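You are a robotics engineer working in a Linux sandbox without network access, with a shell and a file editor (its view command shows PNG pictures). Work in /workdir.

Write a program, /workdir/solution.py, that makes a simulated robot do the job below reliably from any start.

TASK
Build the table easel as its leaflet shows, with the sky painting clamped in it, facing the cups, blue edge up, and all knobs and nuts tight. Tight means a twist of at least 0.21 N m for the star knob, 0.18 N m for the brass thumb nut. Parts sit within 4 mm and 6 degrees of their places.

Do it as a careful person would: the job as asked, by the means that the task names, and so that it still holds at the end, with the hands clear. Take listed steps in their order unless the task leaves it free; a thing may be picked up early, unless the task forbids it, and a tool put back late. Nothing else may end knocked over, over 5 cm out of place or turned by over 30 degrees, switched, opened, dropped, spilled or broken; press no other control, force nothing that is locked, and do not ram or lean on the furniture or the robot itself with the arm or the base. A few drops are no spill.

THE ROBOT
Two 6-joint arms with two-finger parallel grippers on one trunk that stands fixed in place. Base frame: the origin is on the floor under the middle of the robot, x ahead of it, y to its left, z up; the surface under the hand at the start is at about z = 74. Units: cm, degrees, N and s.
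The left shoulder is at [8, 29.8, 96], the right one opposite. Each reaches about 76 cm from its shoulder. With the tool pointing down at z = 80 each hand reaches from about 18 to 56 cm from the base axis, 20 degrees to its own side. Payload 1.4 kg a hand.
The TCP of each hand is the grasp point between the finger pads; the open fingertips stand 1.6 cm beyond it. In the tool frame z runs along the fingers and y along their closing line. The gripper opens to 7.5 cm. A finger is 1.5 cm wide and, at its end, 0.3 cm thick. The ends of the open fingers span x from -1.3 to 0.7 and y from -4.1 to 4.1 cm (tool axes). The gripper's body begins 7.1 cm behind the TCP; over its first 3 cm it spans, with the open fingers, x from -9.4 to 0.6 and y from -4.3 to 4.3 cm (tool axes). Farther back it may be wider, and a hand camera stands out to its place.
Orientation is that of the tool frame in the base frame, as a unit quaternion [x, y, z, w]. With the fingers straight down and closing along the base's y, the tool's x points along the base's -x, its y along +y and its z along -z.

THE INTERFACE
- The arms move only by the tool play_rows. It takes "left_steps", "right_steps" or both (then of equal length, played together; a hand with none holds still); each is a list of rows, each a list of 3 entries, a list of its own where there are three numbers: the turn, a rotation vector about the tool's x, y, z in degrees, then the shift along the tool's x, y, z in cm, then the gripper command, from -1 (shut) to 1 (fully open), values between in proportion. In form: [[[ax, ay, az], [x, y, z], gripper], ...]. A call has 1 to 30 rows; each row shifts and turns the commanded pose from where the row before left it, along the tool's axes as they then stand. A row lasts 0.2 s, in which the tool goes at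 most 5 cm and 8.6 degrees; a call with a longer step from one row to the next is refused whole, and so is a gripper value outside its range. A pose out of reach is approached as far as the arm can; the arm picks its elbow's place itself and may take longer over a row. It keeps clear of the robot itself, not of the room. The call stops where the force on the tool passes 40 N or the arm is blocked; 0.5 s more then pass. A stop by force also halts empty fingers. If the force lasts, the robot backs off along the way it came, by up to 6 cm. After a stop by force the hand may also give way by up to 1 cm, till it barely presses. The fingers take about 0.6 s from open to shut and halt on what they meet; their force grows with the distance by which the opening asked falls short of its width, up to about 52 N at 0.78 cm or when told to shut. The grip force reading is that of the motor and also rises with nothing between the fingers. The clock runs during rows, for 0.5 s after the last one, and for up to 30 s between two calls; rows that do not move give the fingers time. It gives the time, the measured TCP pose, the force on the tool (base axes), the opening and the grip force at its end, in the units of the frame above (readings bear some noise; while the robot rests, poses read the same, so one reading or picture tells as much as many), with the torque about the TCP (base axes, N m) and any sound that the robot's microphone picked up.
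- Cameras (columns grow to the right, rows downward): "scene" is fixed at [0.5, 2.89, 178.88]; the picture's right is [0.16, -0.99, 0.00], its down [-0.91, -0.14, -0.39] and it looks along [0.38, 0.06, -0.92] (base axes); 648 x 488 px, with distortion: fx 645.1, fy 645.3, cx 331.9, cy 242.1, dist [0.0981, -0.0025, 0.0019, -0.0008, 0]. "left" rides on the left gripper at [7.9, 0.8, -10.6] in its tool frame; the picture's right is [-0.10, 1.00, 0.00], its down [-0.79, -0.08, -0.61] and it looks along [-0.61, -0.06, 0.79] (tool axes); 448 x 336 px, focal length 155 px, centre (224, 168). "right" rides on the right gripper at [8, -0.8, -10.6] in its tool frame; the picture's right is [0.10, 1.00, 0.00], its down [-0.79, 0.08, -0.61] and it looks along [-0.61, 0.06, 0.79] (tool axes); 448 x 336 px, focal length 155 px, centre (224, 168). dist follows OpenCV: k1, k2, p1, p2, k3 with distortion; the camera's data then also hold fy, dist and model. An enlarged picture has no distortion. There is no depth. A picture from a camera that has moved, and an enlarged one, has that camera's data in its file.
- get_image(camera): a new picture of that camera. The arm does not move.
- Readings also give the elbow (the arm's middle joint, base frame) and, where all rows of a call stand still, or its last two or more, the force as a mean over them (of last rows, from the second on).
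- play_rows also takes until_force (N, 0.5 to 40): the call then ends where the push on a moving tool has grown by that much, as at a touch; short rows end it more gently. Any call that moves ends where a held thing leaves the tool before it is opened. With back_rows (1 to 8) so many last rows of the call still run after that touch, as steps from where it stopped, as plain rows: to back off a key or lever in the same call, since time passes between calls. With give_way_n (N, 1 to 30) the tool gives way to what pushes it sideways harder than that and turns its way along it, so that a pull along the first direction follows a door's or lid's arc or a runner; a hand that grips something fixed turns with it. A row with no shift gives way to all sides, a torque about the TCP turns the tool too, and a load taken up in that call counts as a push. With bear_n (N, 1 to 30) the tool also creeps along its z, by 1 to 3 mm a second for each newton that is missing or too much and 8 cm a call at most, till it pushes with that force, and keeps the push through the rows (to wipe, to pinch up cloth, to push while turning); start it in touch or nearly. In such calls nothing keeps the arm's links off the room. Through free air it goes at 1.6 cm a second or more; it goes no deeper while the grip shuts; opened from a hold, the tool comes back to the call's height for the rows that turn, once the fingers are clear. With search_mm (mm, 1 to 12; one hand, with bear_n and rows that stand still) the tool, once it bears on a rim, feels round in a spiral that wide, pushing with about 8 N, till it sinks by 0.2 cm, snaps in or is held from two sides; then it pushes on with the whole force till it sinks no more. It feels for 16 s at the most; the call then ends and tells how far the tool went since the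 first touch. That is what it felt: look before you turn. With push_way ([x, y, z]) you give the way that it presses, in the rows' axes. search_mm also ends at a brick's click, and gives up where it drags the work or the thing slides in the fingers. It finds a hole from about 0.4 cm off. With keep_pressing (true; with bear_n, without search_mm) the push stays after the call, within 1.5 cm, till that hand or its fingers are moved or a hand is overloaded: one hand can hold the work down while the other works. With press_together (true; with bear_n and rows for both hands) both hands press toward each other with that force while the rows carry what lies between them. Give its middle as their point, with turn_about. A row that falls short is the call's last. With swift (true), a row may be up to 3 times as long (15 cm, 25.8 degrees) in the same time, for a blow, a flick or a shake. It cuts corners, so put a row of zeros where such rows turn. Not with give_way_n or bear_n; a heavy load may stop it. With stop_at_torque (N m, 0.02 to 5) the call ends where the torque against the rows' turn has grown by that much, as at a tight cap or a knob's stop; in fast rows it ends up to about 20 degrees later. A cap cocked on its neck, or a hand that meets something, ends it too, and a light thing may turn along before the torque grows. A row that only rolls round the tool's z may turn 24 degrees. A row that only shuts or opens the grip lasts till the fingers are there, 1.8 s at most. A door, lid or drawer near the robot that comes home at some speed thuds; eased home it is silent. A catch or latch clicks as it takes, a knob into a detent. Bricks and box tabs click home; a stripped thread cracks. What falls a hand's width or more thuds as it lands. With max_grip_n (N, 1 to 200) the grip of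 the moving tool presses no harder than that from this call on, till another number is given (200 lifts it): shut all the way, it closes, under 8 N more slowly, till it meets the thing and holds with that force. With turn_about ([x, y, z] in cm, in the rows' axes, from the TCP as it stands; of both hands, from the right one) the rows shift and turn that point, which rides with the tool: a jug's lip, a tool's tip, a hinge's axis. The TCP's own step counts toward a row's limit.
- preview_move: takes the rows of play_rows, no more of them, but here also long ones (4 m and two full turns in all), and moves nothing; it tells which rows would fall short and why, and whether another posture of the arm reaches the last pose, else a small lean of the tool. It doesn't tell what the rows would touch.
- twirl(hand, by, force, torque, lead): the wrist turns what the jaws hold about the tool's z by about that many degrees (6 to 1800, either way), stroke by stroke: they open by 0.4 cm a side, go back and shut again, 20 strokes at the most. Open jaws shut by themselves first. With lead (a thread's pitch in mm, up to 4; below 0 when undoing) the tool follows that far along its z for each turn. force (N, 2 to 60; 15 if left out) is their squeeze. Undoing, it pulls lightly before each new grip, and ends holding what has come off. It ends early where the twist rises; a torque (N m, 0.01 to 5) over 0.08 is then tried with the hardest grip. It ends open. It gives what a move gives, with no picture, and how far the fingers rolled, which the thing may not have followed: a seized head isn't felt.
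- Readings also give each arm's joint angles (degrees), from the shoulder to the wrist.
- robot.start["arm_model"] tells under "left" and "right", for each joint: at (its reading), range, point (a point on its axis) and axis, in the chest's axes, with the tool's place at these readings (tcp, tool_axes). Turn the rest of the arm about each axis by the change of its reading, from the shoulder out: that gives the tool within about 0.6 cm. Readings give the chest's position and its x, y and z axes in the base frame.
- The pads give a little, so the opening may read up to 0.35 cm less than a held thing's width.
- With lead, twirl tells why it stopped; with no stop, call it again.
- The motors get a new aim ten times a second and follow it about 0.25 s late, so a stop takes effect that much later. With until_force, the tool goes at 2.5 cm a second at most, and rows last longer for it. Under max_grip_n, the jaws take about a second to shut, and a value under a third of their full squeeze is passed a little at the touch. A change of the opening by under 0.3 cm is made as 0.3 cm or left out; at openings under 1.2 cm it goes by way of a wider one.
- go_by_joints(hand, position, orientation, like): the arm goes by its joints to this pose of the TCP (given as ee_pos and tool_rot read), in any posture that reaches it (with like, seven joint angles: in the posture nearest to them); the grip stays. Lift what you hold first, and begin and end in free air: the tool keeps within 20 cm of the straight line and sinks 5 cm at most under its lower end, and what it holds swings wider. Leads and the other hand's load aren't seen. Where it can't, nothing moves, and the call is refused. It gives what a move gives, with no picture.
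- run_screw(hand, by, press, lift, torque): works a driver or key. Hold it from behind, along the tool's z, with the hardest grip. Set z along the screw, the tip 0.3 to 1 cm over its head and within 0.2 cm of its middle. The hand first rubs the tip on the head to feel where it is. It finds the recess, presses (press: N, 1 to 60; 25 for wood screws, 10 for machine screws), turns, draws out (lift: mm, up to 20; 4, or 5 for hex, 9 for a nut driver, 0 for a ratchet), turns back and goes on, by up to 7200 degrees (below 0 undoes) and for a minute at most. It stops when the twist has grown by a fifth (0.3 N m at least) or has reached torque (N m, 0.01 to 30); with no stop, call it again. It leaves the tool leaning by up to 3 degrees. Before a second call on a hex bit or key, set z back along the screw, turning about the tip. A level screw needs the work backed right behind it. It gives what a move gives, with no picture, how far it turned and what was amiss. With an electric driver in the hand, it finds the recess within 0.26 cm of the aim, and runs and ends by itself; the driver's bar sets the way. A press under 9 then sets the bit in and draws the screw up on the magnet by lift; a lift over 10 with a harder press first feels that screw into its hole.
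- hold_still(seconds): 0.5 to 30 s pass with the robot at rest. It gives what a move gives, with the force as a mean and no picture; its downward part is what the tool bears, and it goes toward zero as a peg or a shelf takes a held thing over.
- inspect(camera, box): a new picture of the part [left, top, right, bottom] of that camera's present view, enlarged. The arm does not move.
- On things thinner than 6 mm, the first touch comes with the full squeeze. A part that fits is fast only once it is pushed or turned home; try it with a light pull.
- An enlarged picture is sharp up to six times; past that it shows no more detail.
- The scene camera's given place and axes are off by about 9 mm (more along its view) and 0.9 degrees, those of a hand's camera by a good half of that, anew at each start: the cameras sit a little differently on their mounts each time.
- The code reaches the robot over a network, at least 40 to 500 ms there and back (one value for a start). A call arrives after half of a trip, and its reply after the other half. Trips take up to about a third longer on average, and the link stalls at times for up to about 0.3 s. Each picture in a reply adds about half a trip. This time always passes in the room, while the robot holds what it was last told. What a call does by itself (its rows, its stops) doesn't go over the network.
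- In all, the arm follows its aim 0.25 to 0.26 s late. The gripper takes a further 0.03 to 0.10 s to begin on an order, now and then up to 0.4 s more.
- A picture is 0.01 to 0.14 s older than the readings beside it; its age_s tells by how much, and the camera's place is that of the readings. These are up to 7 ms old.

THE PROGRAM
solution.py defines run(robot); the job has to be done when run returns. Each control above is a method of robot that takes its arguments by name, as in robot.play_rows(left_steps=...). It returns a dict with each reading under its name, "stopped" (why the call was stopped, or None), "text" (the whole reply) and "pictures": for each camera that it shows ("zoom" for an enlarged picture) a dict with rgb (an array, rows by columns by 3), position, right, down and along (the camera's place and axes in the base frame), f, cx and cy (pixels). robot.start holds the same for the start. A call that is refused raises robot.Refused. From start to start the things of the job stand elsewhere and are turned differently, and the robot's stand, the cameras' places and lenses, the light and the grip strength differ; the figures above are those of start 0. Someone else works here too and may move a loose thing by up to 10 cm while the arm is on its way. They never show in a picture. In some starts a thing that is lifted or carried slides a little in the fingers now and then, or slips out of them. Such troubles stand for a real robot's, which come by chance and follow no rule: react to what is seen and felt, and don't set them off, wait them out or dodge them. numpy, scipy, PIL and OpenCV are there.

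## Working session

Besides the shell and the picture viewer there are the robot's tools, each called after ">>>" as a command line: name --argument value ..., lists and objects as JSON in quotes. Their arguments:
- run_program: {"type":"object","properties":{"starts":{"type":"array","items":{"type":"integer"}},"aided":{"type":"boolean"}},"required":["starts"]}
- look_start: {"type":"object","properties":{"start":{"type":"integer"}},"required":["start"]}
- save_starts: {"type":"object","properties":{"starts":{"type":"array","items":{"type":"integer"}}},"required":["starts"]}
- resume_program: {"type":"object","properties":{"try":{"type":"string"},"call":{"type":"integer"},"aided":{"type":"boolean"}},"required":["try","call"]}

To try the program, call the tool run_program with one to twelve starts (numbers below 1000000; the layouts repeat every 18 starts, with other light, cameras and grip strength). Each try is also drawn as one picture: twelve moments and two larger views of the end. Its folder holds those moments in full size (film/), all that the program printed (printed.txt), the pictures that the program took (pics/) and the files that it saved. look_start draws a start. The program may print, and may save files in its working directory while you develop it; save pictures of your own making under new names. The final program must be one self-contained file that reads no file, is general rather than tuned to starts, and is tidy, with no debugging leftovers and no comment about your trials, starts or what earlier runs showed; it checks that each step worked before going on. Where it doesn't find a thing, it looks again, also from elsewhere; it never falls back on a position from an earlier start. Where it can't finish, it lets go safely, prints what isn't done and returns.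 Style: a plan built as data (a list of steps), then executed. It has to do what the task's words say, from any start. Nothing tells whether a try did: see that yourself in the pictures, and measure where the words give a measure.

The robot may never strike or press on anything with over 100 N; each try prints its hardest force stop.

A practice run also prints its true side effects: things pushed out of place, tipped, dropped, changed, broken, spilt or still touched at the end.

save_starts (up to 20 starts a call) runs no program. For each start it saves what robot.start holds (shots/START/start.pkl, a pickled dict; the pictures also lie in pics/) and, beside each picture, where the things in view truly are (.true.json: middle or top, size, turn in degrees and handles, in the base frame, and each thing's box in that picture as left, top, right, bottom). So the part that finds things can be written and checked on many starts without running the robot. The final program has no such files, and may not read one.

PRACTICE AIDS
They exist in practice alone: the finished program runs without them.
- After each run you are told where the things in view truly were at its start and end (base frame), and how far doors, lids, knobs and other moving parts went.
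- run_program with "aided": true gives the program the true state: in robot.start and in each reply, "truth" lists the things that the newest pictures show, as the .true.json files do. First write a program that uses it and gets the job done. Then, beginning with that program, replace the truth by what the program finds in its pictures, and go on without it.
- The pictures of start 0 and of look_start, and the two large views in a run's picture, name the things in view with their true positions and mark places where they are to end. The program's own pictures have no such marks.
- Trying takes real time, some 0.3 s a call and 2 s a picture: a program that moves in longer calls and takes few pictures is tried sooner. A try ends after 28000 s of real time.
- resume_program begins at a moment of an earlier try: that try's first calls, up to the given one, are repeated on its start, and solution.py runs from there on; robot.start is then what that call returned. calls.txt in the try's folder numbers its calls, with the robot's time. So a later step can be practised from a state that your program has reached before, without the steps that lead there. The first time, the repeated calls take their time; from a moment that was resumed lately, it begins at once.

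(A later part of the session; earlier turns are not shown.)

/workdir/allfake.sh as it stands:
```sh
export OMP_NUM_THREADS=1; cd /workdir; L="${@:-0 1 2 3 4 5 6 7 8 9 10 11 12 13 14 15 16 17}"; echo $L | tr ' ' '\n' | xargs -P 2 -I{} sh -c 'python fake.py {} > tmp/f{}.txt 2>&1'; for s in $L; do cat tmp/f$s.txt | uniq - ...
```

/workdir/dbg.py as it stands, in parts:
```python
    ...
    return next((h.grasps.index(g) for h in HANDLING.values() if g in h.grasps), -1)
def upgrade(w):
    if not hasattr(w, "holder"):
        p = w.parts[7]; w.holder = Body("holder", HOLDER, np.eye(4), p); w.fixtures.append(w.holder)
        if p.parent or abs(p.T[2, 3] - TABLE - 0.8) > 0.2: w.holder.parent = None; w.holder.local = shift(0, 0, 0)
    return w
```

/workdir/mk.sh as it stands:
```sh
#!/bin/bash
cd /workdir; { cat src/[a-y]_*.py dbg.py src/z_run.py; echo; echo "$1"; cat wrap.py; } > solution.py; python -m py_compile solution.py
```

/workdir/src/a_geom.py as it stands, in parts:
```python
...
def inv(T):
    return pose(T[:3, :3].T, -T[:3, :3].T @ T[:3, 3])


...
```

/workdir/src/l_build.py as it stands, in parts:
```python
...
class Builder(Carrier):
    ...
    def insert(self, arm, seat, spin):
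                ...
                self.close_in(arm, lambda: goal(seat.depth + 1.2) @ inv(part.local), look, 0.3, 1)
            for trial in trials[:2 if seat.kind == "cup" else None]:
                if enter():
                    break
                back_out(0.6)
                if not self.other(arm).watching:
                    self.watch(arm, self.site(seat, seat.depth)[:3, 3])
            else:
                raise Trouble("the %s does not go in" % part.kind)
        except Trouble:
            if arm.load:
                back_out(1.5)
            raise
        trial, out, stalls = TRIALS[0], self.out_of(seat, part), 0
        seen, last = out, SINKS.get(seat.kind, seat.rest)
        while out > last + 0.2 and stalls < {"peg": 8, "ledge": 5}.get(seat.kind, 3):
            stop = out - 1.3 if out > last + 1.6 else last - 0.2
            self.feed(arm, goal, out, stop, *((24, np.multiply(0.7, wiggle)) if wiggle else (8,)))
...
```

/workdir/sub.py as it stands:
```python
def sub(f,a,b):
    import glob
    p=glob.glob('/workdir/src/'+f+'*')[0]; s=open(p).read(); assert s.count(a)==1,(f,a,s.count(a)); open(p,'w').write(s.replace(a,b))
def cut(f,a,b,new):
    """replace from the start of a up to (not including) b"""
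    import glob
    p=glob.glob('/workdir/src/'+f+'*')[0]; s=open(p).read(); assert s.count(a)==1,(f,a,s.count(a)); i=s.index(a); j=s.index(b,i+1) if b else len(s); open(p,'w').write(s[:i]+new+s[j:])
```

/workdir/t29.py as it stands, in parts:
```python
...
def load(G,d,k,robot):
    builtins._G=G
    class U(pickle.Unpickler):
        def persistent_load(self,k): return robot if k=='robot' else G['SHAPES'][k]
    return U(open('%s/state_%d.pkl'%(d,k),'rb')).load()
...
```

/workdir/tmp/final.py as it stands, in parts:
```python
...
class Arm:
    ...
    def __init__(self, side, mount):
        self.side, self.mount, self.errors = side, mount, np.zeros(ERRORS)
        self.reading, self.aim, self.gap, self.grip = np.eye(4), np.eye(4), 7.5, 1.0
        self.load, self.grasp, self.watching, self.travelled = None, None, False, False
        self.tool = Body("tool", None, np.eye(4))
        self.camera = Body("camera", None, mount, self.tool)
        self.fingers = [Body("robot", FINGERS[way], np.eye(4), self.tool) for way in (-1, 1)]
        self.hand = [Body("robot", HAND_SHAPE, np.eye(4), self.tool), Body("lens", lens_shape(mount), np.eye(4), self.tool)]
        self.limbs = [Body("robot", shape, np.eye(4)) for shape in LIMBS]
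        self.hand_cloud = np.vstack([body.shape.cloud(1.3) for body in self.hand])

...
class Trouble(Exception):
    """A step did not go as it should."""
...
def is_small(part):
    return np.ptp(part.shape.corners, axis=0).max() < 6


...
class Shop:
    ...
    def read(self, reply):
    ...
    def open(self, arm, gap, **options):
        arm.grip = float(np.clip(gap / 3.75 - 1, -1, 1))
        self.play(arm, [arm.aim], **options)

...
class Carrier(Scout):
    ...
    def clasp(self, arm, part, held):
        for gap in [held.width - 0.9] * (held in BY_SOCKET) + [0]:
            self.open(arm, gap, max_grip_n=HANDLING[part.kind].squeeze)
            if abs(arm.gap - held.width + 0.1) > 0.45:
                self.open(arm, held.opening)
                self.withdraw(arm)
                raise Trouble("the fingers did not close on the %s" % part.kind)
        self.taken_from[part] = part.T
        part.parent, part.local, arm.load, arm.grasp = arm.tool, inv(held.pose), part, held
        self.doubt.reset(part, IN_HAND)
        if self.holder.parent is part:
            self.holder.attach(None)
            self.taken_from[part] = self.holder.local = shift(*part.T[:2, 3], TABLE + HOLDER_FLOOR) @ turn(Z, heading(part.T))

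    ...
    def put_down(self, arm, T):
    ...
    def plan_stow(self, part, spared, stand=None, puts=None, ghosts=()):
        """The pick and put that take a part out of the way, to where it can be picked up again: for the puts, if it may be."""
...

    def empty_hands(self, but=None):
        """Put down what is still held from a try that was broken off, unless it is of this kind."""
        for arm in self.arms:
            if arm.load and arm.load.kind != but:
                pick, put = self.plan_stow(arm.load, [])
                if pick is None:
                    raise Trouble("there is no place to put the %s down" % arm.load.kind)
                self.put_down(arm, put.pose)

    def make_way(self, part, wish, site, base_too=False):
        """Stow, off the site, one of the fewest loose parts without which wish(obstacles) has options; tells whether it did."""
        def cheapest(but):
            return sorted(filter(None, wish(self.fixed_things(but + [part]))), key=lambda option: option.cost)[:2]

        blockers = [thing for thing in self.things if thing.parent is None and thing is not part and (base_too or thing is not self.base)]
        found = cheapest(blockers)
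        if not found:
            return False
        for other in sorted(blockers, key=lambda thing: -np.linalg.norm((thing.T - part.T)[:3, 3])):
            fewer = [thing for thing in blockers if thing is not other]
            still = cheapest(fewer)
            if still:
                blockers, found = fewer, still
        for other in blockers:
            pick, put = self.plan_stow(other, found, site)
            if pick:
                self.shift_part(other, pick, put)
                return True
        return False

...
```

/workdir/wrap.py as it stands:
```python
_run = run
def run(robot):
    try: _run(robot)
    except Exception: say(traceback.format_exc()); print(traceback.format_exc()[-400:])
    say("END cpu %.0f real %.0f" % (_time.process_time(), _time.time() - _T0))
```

```bash
cd /workdir && cat > ed15.py <<'E'
from sub import *
sub('e_', "self.load, self.grasp, self.watching, self.travelled = None, None, False, False",
          "self.load, self.grasp, self.taken_by, self.watching, self.travelled = None, None, None, False, False")
sub('k_', "part.parent, part.local, arm.load, arm.grasp = arm.tool, inv(held.pose), part, held",
          "part.parent, part.local, arm.load, arm.grasp, arm.taken_by = arm.tool, inv(held.pose), part, held, held")
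cut('k_', "    def empty_hands(", "    def make_way(", '''    def empty_hands(self, but=None):
        """Put down what is still held from a try that was broken off; a part of this kind may stay in the hand if it is big."""
        for arm in self.arms:
            if arm.load and (arm.load.kind != but or is_small(arm.load)):
                put = self.plan_stow(arm.load, [])[1]
                if put is None:
                    arm.grasp, arm.load.local = arm.taken_by, inv(arm.taken_by.pose)
                    put = self.plan_stow(arm.load, [])[1]
                if put:
                    self.put_down(arm, put.pose)
                elif arm.load.kind != but:
                    raise Trouble("there is no place to put the %s down" % arm.load.kind)

''')
sub('l_', """            else:
                raise Trouble("the %s does not go in" % part.kind)""", """            else:
                self.misses[part, (arm, arm.taken_by)] += 1
                raise Trouble("the %s does not go in" % part.kind)""")
s=open('dbg.py').read()
s=s.replace("def upgrade(w):\n","def upgrade(w):\n    for a in w.arms: a.taken_by = getattr(a, 'taken_by', a.grasp)\n")
open('dbg.py','w').write(s)
E
python ed15.py && ./mk.sh && sed -n 1,200p fake.py | head -120
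```

```text
"""python fake.py layouts... : runs solution.py on a kinematic robot whose world is the program's own model"""
import sys,os,pickle,json,time,re,numpy as np
def run(s,code):
    d='/workdir/tmp/fake%d'%s+('_'+os.environ['FUZZ'] if 'FUZZ' in os.environ else ''); os.makedirs(d,exist_ok=True); os.chdir(d)
    G={'__name__':'sol'}; exec(compile(code,'solution.py','exec'),G); G['truths']=lambda *a:[]
    R=G['Rotation']
    class Fake:
        Refused=type('Refused',(Exception,),{})
        def __init__(f):
            f.start=pickle.load(open('/workdir/shots/%d/start.pkl'%s,'rb'))
            f.r={k:v for k,v in f.start.items() if k not in('pictures','truth')}; f.T={h:G['read_pose'](f.start,h) for h in('left','right')}; f.n=0; f.pics=0
        def play_rows(f,**k):
            G['_C'][0]+=1; f.r['stopped']=None; f.r['text']=''; m=3 if k.get('swift') else 1; f.r['time']+=.8; W=G['W']
            for h in f.T:
                rows=k.get(h+'_steps',[]); assert len(rows)<=30
                if 'stop_at_torque' in k and rows and min(W.out_of(G['SEATS'][n],p) for n,p in W.seated.items() if p.parent.kind=='tool')<0.03:
                    f.r['stopped']='torque'; rows=rows[:2]
                for a,b,g in rows:
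                    assert np.linalg.norm(a)<8.61*m and np.linalg.norm(b)<5*m,(a,b)
                    f.T[h]=f.T[h]@G['twist'](np.r_[np.radians(a),b]); f.r[h+'_finger_gap']=max(3.75*(1+g),W.__dict__.get('width',0) if g==-1 or 'max_grip_n' in k else 0); f.r['time']+=.2
                    q=G['inverse'](h,f.T[h])
                    if G['slack'](q)<-1: G['say']('LIMIT',h,q.round())
                if rows:
                    own=W.arms[h=='right'].room([q],f.r[h+'_finger_gap'],[],floor=0)
                    if own<0.3: G['say']('OWN',h,round(own,2),f.T[h][:3,3].round(1))
                f.r[h+'_ee_pos']=f.T[h][:3,3].round(4).tolist(); f.r[h+'_tool_rot']=R.from_matrix(f.T[h][:3,:3]).as_quat().tolist()
            return dict(f.r)
    F=Fake(); B=G['Builder']; clasp=B.clasp; opn=B.open
    FROM=[0]
    def begin(robot):
        G['W']=B(robot)
        if 'STATE' in os.environ:
            import builtins; builtins._G=G; run_,k=os.environ['STATE'].split(':'); FROM[0]=int(k)
            class U(pickle.Unpickler):
                def persistent_load(self,p): return robot if p=='robot' else G['SHAPES'][p]
            w=G['W']=U(open('/workdir/runs/%s/state_%s.pkl'%(run_,k),'rb')).load()[1]
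            if 'upgrade' in G: G['upgrade'](w)
            for a in w.arms:
                a.aim=F.T[a.side]=a.reading; F.r[a.side+'_finger_gap']=a.gap; F.r[a.side+'_ee_pos']=a.reading[:3,3].tolist(); F.r[a.side+'_tool_rot']=R.from_matrix(a.reading[:3,:3]).as_quat().tolist()
        return G['W']
    def checkpoint(w,k,step): G['say']('STEP',k,step[0],step[1] if len(step)>1 and isinstance(step[1],str) else '','cpu %.0f'%(time.process_time()-c)); return FROM[0]<=k<=int(os.environ.get('UPTO',99))
    G['begin']=begin; G['checkpoint']=checkpoint
    def fclasp(self,arm,part,held,*a,**k): self.width=held.width; return clasp(self,arm,part,held,*a,**k)
    def fopen(self,arm,gap,**k): self.width=self.width if k else 0; return opn(self,arm,gap,**k)
    def shoot(*a,**k): F.pics+=1
    def survey(w):
        parts,clutter=pickle.load(open('/workdir/tmp/world%d.pkl'%s,'rb'))
        for b,(kind,T) in zip(w.parts,parts): b.local=T; w.things.append(b); w.doubt.reset(b,G['LYING'])
        w.clutter=G['Clutter'].__new__(G['Clutter']); w.clutter.__dict__.update(clutter); w.fixtures[1:]=[G['Body']('clutter',w.clutter,np.eye(4)),w.holder]
        if 'FUZZ' in os.environ:
            rng=np.random.default_rng(1000*s+int(os.environ['FUZZ']))
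            for arm in w.arms: arm.errors[:]=0.8*rng.normal(size=len(arm.errors)); arm.update()
            for b in w.parts: b.local=G['shift'](*rng.normal(0,.1,2))@b.local@G['turn'](G['Z'] if b.kind!='upright' else G['Y'],rng.normal(0,.4))
            for b in (w.parts[1],w.parts[rng.integers(16)])[rng.integers(2):]:
                for _ in range(100):
                    T=G['shift'](*(G['turn'](G['Z'],rng.uniform(0,360))[:3,0]*rng.uniform(2,10)))@b.local
                    if w.free_spots(b,T[None],w.fixed_things([b]),0.6)[0] and T[0,3]<max(60,b.local[0,3]): G['say']('moved',b.kind,G['fmt'](b.local),G['fmt'](T)); b.local=T; break
        for arm in w.arms: w.park(arm)
    rel=B.release
    def frel(self,arm,parent,T,doubt):
        part=arm.load; rel(self,arm,parent,T,doubt)
        if part.kind=='upright' and parent: part.local[2,3]=G['FOOT']
    B.release=frel
    B.find_again=lambda *a:None; B.bottomed=lambda *a:True; B.clasp=fclasp; B.open=fopen; B.shoot=shoot; B.survey=survey
    B.supports=lambda self,views,bodies,across=False:{b:(1.0,100) for b in bodies}
    B.seek=lambda *a,**k:None; B.study=lambda self,views,targets=None,**k:{t:(1.0,100) for t in self.things}
    if os.path.exists('/workdir/hook.py'): exec(open('/workdir/hook.py').read(),G)
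    t=time.time(); c=time.process_time(); G['run'](F); G['_LOG'].close()
    L=open('log.txt').read().split('\n'); print('==',s,'%.0fs'%(time.time()-t),'sim %.0f pics %d calls %d'%(F.r['time'],F.pics,G['_C'][0]))
    keep=os.environ.get('K','TROUBLE|Error|File|LIMIT')
    print('\n'.join(l[:170] for l in L if re.search(keep,l) and '  play' not in l and 'turned' not in l),flush=True)
    return G
if __name__=='__main__':
    code=open(os.environ.get('SRC','/workdir/solution.py')).read()
    for s in sys.argv[1:]: G=run(int(s),code)
```

```bash
cd /workdir && export OMP_NUM_THREADS=1 && for r in 046_start199 046_start200 046_start201 046_start202 046_start203 046_start204 046_start208 046_start209 045_start180 045_start187 045_start188 045_start189 045_start191 045_start193 045_start194; do echo $r; done | xargs -P 2 -I{} sh -c 'n=$(echo {} | sed "s/.*start//"); l=$((n % 18)); STATE={}:18 K="TROUBLE|BUG|LIMIT|OWN|watch|choose" python fake.py $l > tmp/g{}.txt 2>&1'; for f in tmp/g04*; do echo $f; cat $f | cut -c1-130; done
```

```text
tmp/g045_start180.txt
The easel is built.
== 0 22s sim 692 pics 152 calls 336
   0 #0 choose nut 0.9 left 1
  22 #7 watch 0.81 [ 26.02  12.83 109.8 ] [-82.5 107.5  38.5] [-16.37 -17.15   7.93]
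 268 #147 choose nut 0.9 left 1
 290 #154 watch 0.81 [ 47.89  -4.61 111.61] [-33.9 126.4  15.8] [-10.15 -20.69   9.7 ]
 529 #292 choose cup 1.3 right 1
 580 #304 watch 0.78 [37.5  27.45 90.17] [  -0. -170.   -0.] [-1.3  15.74 26.68]
 596 #310 choose cup 7.0 left 6
 615 #315 watch 1.34 [ 11.01 -16.55  90.82] [-157.2   65.1   27.7] [  2.35 -22.29  21.42]
 652 #326 watch 1.26 [53.42 -2.65 85.25] [-97.5  97.5  45.5] [ 12.84 -19.13   9.7 ]
tmp/g045_start187.txt
The easel is built.
== 7 15s sim 572 pics 126 calls 239
   0 #0 choose nut 0.6 left 1
  28 #8 watch 0.9 [ 23.4   11.69 109.6 ] [-111.7   85.7   52.1] [ -5.71 -23.01   7.94]
 221 #97 choose nut 1.6 left 2
 252 #105 watch 0.84 [ 27.83   7.19 109.57] [-97.5  97.5  45.5] [-11.47 -20.74   7.94]
 447 #203 choose cup 2.9 right 2
 477 #212 watch 0.52 [23.03 32.52 83.84] [  59.8 -144.5   13.3] [-5.78 12.27 21.  ]
 492 #218 choose cup 6.9 left 6
 533 #229 watch 1.33 [50.7  -2.44 87.26] [-97.5  97.5  45.5] [ 15.81 -23.82  11.98]
tmp/g045_start188.txt
The easel is built.
== 8 7s sim 526 pics 122 calls 209
   0 #0 choose nut 1.1 left 1
  23 #7 watch 1.02 [ 44.97   1.48 113.29] [-50.5 121.9  23.5] [ -5.48 -28.05  12.  ]
 205 #87 choose nut 2.1 left 2
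 229 #94 watch 0.95 [ 45.61  -7.34 113.29] [-33.9 126.4  15.8] [-12.55 -25.68  12.  ]
 408 #172 choose cup 1.7 left 1
 436 #180 watch 1.4 [48.27 -2.67 89.67] [-82.5 107.5  38.5] [ 11.38 -33.14  14.71]
 455 #187 choose cup 1.8 left 1
 488 #198 watch 1.11 [56.87 -4.72 86.96] [-97.5  97.5  45.5] [ 15.96 -23.71  12.  ]
tmp/g045_start189.txt
The easel is built.
== 9 9s sim 566 pics 121 calls 218
   0 #0 choose nut 0.6 left 1
  31 #9 watch 0.86 [ 50.63  -3.75 111.68] [-50.5 121.9  23.5] [ -4.56 -22.51   9.87]
 211 #91 choose nut 0.9 right 1
 246 #101 watch 0.87 [ 28.01   7.9  110.38] [ 97.5  97.5 -45.5] [-11.69  20.65   7.87]
 428 #183 choose cup 1.2 left 1
 463 #192 watch 0.97 [28.25 11.14 83.39] [-82.5 107.5  38.5] [-16.48 -17.03   7.95]
 485 #199 choose cup 1.1 left 1
 538 #211 watch 0.61 [33.41 -9.26 84.65] [ -40.3 -150.3   -8.9] [ -2.38 -13.28  21.04]
tmp/g045_start191.txt
The easel is built.
== 11 9s sim 545 pics 125 calls 218
   0 #0 choose nut 0.9 left 1
  25 #8 watch 0.81 [ 38.14  -2.5  110.99] [-33.9 126.4  15.8] [-10.34 -20.55   9.79]
 204 #86 choose nut 1.2 left 2
 228 #93 watch 0.88 [ 45.89  -8.87 110.96] [-33.9 126.4  15.8] [-10.34 -20.55   9.79]
 422 #183 choose cup 1.4 right 1
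 454 #192 watch 0.78 [30.01 23.32 88.59] [  40.3 -150.3    8.9] [-3.12 16.53 26.04]
 470 #198 choose cup 2.5 left 2
 509 #209 watch 1.02 [ 54.58 -11.68  90.01] [-128.8  -98.8  -28.6] [13.15 -6.48 27.32]
tmp/g045_start193.txt
The easel is built.
== 13 11s sim 558 pics 130 calls 222
   0 #0 choose nut 0.7 right 1
  34 #10 watch 0.93 [ 22.35  12.09 108.98] [ 82.5 107.5 -38.5] [-16.62  16.89   7.97]
 215 #89 choose nut 5.6 right 2
 249 #99 watch 0.85 [ 38.49  12.07 110.7 ] [ 17.  129.1  -7.9] [-15.43  17.13   9.67]
 454 #192 choose cup 8.2 left 6
 481 #200 watch 1.5 [ 42.18 -14.11  90.44] [-82.5 107.5  38.5] [ 10.96 -33.08  15.15]
 496 #205 choose cup 1.4 right 1
 527 #214 watch 1.13 [21.37 12.57 91.03] [122.3  93.8 -38.6] [-10.13  30.81  19.81]
tmp/g045_start194.txt
The easel is built.
== 14 7s sim 520 pics 123 calls 209
   0 #0 choose nut 0.6 left 1
  22 #7 watch 0.83 [ 23.59   5.84 109.66] [-97.5  97.5  45.5] [-11.43 -20.72   8.08]
 203 #85 choose nut 1.0 right 1
 233 #94 watch 0.85 [ 42.87  17.59 111.76] [ 33.9 126.4 -15.8] [-10.35  20.41  10.06]
 412 #176 choose cup 2.5 right 2
 441 #184 watch 0.52 [25.8  22.32 84.39] [  59.8 -144.5   13.3] [-5.48 12.2  21.12]
 457 #190 choose cup 1.7 right 1
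 484 #198 watch 1.04 [22.26  7.62 88.39] [107.3 107.3 -33.8] [-14.53  21.95  16.38]
tmp/g046_start199.txt
The easel is built.
== 1 6s sim 525 pics 125 calls 218
   0 #0 choose nut 0.6 left 1
  24 #8 watch 0.93 [ 31.05  -3.09 109.63] [-97.5  97.5  45.5] [-11.45 -20.71   8.06]
 204 #90 choose nut 1.2 left 2
 229 #97 watch 0.83 [ 45.38 -17.81 111.56] [-17.  129.1   7.9] [-15.13 -17.26   9.9 ]
 412 #184 choose cup 1.4 right 1
 439 #192 watch 0.73 [25.45 15.49 89.93] [145.6  84.  -25.7] [-3.84 22.24 21.25]
 459 #199 choose cup 1.7 right 1
 490 #208 watch 1.06 [27.04  2.72 84.82] [ 97.5  97.5 -45.5] [-14.44  25.65   9.73]
tmp/g046_start200.txt
The easel is built.
== 2 9s sim 550 pics 119 calls 212
   0 #0 choose nut 0.6 left 1
  23 #7 watch 1.17 [ 27.32  17.68 109.58] [-111.7   85.7   52.1] [ -6.   -22.91   8.  ]
 212 #88 choose nut 3.7 left 0
 236 #95 watch 1.07 [ 31.33  13.05 109.58] [-97.5  97.5  45.5] [-11.72 -20.58   8.  ]
 421 #175 choose cup 2.0 right 1
 454 #184 watch 0.91 [30.91 39.72 91.94] [  22.2 -168.6    1.9] [-5.39 14.69 26.76]
 469 #190 choose cup 1.9 left 1
 514 #202 watch 1.19 [54.26  3.31 87.62] [-97.5  97.5  45.5] [ 15.49 -23.84  12.35]
tmp/g046_start201.txt
The easel is built.
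== 3 8s sim 507 pics 118 calls 198
   0 #0 choose nut 0.5 left 1
  23 #7 watch 1.15 [ 26.7   12.55 109.28] [-97.5  97.5  45.5] [-11.57 -20.64   8.09]
 197 #83 choose nut 0.6 left 1
 221 #90 watch 0.92 [ 44.5   -1.69 111.28] [-33.9 126.4  15.8] [-10.22 -20.5   10.03]
 400 #168 choose cup 2.6 left 2
 428 #176 watch 1.57 [45.07 -2.51 90.07] [-82.5 107.5  38.5] [ 11.05 -33.01  15.24]
 443 #181 choose cup 2.2 left 2
 472 #189 watch 0.88 [48.37 -3.29 84.86] [-82.5 107.5  38.5] [  7.27 -21.72  10.03]
tmp/g046_start202.txt
The easel is built.
== 4 8s sim 512 pics 116 calls 207
   0 #0 choose nut 0.7 left 1
  28 #9 watch 0.98 [ 29.18   8.96 109.5 ] [-97.5  97.5  45.5] [-11.73 -20.64   7.85]
 210 #89 choose nut 1.2 left 2
 237 #97 watch 0.9 [ 46.2   -6.37 111.41] [-33.9 126.4  15.8] [-10.5  -20.49   9.74]
 416 #179 choose cup 1.6 right 1
 451 #188 watch 0.83 [43.74 31.87 96.03] [ 61.7 148.9 -10.9] [ 1.29 26.1  27.59]
 465 #193 choose cup 3.9 right 1
tmp/g046_start203.txt
The easel is built.
== 5 7s sim 556 pics 133 calls 227
   0 #0 choose nut 0.6 left 1
  22 #7 watch 0.83 [ 44.88   5.92 111.39] [-50.5 121.9  23.5] [ -4.68 -22.44   9.98]
 227 #96 choose nut 0.9 left 1
 263 #106 watch 1.02 [ 49.59  -0.41 111.39] [-33.9 126.4  15.8] [-10.32 -20.47   9.98]
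 450 #194 choose cup 2.2 right 1
 478 #202 watch 0.82 [33.29 33.04 95.59] [ 20.9 158.8  -3.7] [-12.12  23.22  27.53]
 494 #208 choose cup 2.5 right 1
 520 #216 watch 1.07 [28.83 10.78 87.65] [ 91.1 118.7 -28.7] [-19.53  17.6   16.42]
tmp/g046_start204.txt
The easel is built.
== 6 14s sim 525 pics 120 calls 209
   0 #0 choose nut 0.6 left 1
  24 #8 watch 0.98 [ 25.87   6.97 110.29] [-97.5  97.5  45.5] [-11.24 -20.78   8.17]
 204 #86 choose nut 0.6 left 1
 229 #93 watch 1.19 [ 36.3   -7.63 112.1 ] [  0. 130.   0.] [-18.92 -12.96   9.96]
 408 #175 choose cup 17.9 left 6
 435 #183 watch 1.44 [ 33.13 -11.    90.92] [-50.5 121.9  23.5] [ -6.41 -34.26  15.14]
 452 #189 choose cup 2.1 left 2
 491 #201 watch 0.92 [ 43.1  -10.71  85.75] [-66.7 115.6  31.1] [  1.76 -22.86   9.96]
tmp/g046_start208.txt
The easel is built.
== 10 14s sim 528 pics 122 calls 215
   0 #0 choose nut 0.6 left 1
  23 #7 watch 0.9 [ 26.23   3.12 109.63] [-97.5  97.5  45.5] [-11.6  -20.63   8.06]
 204 #89 choose nut 0.7 right 1
 234 #97 watch 1.04 [ 37.41  18.22 113.98] [ 17.  129.1  -7.9] [-18.98  21.29  12.16]
 415 #183 choose cup 2.8 right 2
 444 #191 watch 0.54 [31.71 21.99 83.73] [  40.3 -150.3    8.9] [-2.42 13.18 21.11]
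 460 #197 choose cup 1.8 left 1
 496 #207 watch 1.02 [ 50.95 -13.66  89.94] [-128.8  -98.8  -28.6] [13.11 -6.65 27.29]
tmp/g046_start209.txt
The easel is built.
== 11 11s sim 538 pics 123 calls 212
   0 #0 choose nut 0.8 left 1
  24 #7 watch 0.92 [ 25.92   5.64 109.69] [-97.5  97.5  45.5] [-11.47 -20.75   7.92]
 206 #87 choose nut 1.2 left 2
 231 #94 watch 0.89 [ 33.27  -1.16 109.69] [-97.5  97.5  45.5] [-11.47 -20.75   7.92]
 412 #176 choose cup 1.2 right 1
 443 #185 watch 0.67 [29.1  22.36 83.42] [  59.8 -144.5   13.3] [-5.73 12.23 21.04]
 460 #191 choose cup 2.3 left 2
 498 #201 watch 0.71 [54.66 -6.29 84.71] [-113.4 -113.4  -25.1] [11.47 -2.28 22.1 ]
```

```bash
cd /workdir && (K='TROUBLE|BUG|LIMIT|OWN|watch' N=30 UPTO=14 ./allfake.sh 0 3 6 12 > tmp/fk.txt 2>&1 &) ; grep -v "study\|  play\|align" runs/046_start201/log.txt | awk '/STEP 6 /,/STEP 14 /' | cut -c1-190 | grep -v " seen \| place \| down \|seek" | head -90
```

```text
 829 #382 STEP 6 gather  cpu 94 real 968
 829 #382 STEP 7 face_easel  cpu 97 real 972
 829 #382 shift painting left 0 [30. 48. 74.] [ 0.  0. 30.]
 878 #391 lifted [ 0.24 -0.05  0.02] [-0.3 -0.7  0.1]
 900 #400 shift base left 0 [38. 14. 74.] [  0.   0. -60.]
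 918 #409 lifted [ 0.2  -0.03  0.14] [-0.1 -0.4  0.1]
 936 #417 STEP 8 gather  cpu 154 real 1140
 936 #417 sweep nut right 15 [66.66  3.96 74.3 ] [ 0.  0. 10.] [ 1.3 -7.3  0. ]
 964 #427 lifted [ 0.13  0.01 -0.01] [ 0.  -0.5 -0. ]
1026 #459 again nut 0.94 [73.09 -4.87 74.  ] [ 0.  0. -0.] [73.44 -4.66 74.  ] [0. 0. 0.]
1026 #459 sweep nut right 15 [ 71.45 -10.58  74.3 ] [ 0.  0. 45.] [-8.1  8.1  0. ]
1049 #468 lifted [ 0.14 -0.01 -0.03] [-0.  -0.9 -0.1]
1114 #501 again nut 0.89 [65.43  2.79 74.  ] [ 0.  0. -0.] [65.28  2.72 74.  ] [ 0.  0. -0.]
1114 #501 STEP 9 lay_ready  cpu 168 real 1340
1114 #501 relay ledge inf inf
1114 #501 relay clamp inf 3.9
1114 #501 shift clamp left 8 [ 42. -12.  74.] [  0.   0. -60.]
1147 #513 lifted [-0.02 -0.03 -0.13] [-0.1  0.8 -0.3]
1161 #520 relay nut inf 3.2
1161 #520 shift nut left 2 [54. 12. 74.] [  0.   0. -75.]
1200 #539 lifted [-0.27  0.02 -0.06] [ 0.3 -2.1  0. ]
1222 #552 STEP 10 mount right upright cpu 179 real 1447
1222 #552 choose upright 4.5 left 2
1252 #564 lifted [-0.06 -0.11  0.03] [-0.5  0.2  0.9]
1259 #565 watch 1.32 [48.1 -3.4 94.8] [-41.5 155.1   7.3] [ -4.53 -20.73  22.6 ]
1284 #577 entry [-0.15 -0.1 ] 2.8 2.8683364672859 [0.08 0.17 2.87] [ 0.3 -0.4  0. ]
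1296 #588 seated right upright [-0.02  0.    0.12] [-0.1 -0.1  0. ] 0.8627450980392157 0.6981132075471698 [([38.5, 13.9, 77.5], -61.0, 0), ([36.9, 31.7, 74.9], -95.0, 90), ([44.2, 11.4, 89.1
1296 #589 hole (np.float64(1.0), 17)
1296 #589 STEP 11 mount left upright cpu 184 real 1517
1296 #589 choose upright 4.3 left 9
1331 #601 lifted [-0.03 -0.15  0.13] [-0.4  0.   0.8]
1338 #602 watch 1.66 [42.18  0.61 99.91] [-41.5 155.1   7.3] [ -5.56 -25.4   27.71]
1374 #621 entry [-0.13 -0.12] 2.8 2.8251387511630526 [0.18 0.3  2.83] [ 0.5 -0.4  0.4]
1386 #632 seated left upright [-0.03 -0.    0.03] [-0.3 -0.4 -0.6] 0.8721973094170403 0.6181818181818182 [([38.5, 13.8, 77.5], -61.0, 0), ([39.2, 20.1, 89.1], -60.0, 0), ([44.2, 11.4, 89.1],
1386 #633 hole (np.float64(1.0), 17)
1386 #633 STEP 12 mount right peg cpu 190 real 1611
1386 #633 choose peg 7.8 left 0
1436 #652 TROUBLE mount the fingers did not close on the peg 
1436 #652 choose peg 7.6 left 2
1477 #671 lifted [-0.05  0.02  0.06] [0.3 0.8 0. ]
1515 #688 entry [0. 0.] 1.8 2.0829055131795897 [-0.33 -0.38  2.08] [-0.6  1.3  0.1]
1547 #706 entry [-0.09  0.04] 1.8 1.8894097044958649 [-0.08  0.02  1.89] [ 0.2  0.2 -0.1]
1568 #722 seated right peg [ 0.   -0.04 -0.  ] [ 1.3 -1.4 90. ] 0.7753623188405797 0.7753623188405797 [([38.8, 13.9, 77.5], -59.0, 0), ([43.9, 11.2, 81.2], 124.0, 91), ([57.2, 12.1, 74.7], 3
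1568 #722 STEP 13 mount left peg cpu 205 real 1817
1568 #722 choose peg 9.0 left 7
1583 #727 TROUBLE mount the peg is not where it was 
1594 #737 again peg 0.78 [58.53 10.26 74.7 ] [-85.7 -32.3  32.3] [58.38 10.04 74.  ] [0. 0. 0.]
1604 #739 again peg 0.77 [58.53 10.26 74.7 ] [-85.8 -32.2  32.2] [58.38 10.04 74.  ] [0. 0. 0.]
1613 #741 again peg 0.77 [58.52 10.26 74.7 ] [-85.8 -32.2  32.2] [58.38 10.04 74.  ] [0. 0. 0.]
1619 #743 again peg 0.77 [58.53 10.26 74.7 ] [-85.8 -32.2  32.2] [58.38 10.04 74.  ] [0. 0. 0.]
1634 #747 again peg 0.78 [58.52 10.26 74.7 ] [-85.8 -32.2  32.2] [58.38 10.04 74.  ] [0. 0. 0.]
1641 #749 again peg 0.76 [58.53 10.26 74.7 ] [-85.8 -32.2  32.2] [58.38 10.04 74.  ] [0. 0. 0.]
1646 #751 again peg 0.72 [58.51 10.25 74.7 ] [-85.8 -31.9  31.9] [58.38 10.04 74.  ] [0. 0. 0.]
1653 #753 again peg 0.73 [58.51 10.25 74.7 ] [-85.8 -31.9  31.9] [58.38 10.04 74.  ] [0. 0. 0.]
1660 #755 again peg 0.73 [58.51 10.25 74.7 ] [-85.8 -31.9  31.9] [58.38 10.04 74.  ] [0. 0. 0.]
1669 #762 again peg 0.8 [58.52 10.24 74.7 ] [-85.9 -31.8  31.8] [58.38 10.04 74.  ] [0. 0. 0.]
1669 #762 shift nut left 3 [51. 30. 74.] [  0.   0. -30.]
1719 #781 lifted [0.04 0.   0.12] [-0.1 -0.4 -0. ]
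1745 #792 shift peg left 10 [50.7 -3.  74.7] [-69.3 -69.3  69.3]
1780 #806 lifted [ 0.01 -0.12 -0.09] [-0.8 -0.2  0. ]
1808 #820 choose peg 14.5 left 9
1833 #835 lifted [ 0.   -0.13 -0.  ] [-1.  0. -0.]
1833 #835 TROUBLE mount there is no free way for the left arm 
1880 #854 shift peg left -1 [53.7 -3.  74.7] [-69.3 -69.3  69.3]
1916 #865 TROUBLE mount no hand can bring the peg to its seat 
1916 #865 TROUBLE mount no hand can bring the peg to its seat 
1916 #865 TROUBLE mount no hand can bring the peg to its seat 
2001 #888 choose peg 14.4 left 9
2042 #906 lifted [-0.01 -0.1   0.04] [-1.2  0.2 -0. ]
2058 #908 watch 1.22 [31.46  7.89 89.64] [ -78.7 -136.3  -17.5] [ -8.58 -10.43  21.04]
2086 #920 entry [0. 0.] 1.8 1.9508473463572114 [0.04 0.   1.95] [0.2 0.1 0. ]
2107 #936 seated left peg [-0.    0.03  0.06] [   0.4    0.6 -135. ] 0.8545454545454545 0.8545454545454545 [([38.8, 13.9, 77.5], -59.0, 0), ([43.9, 11.2, 81.2], 124.0, 91), ([38.7, 19.7, 81.
2107 #936 STEP 14 mount ledge cpu 321 real 2361
```

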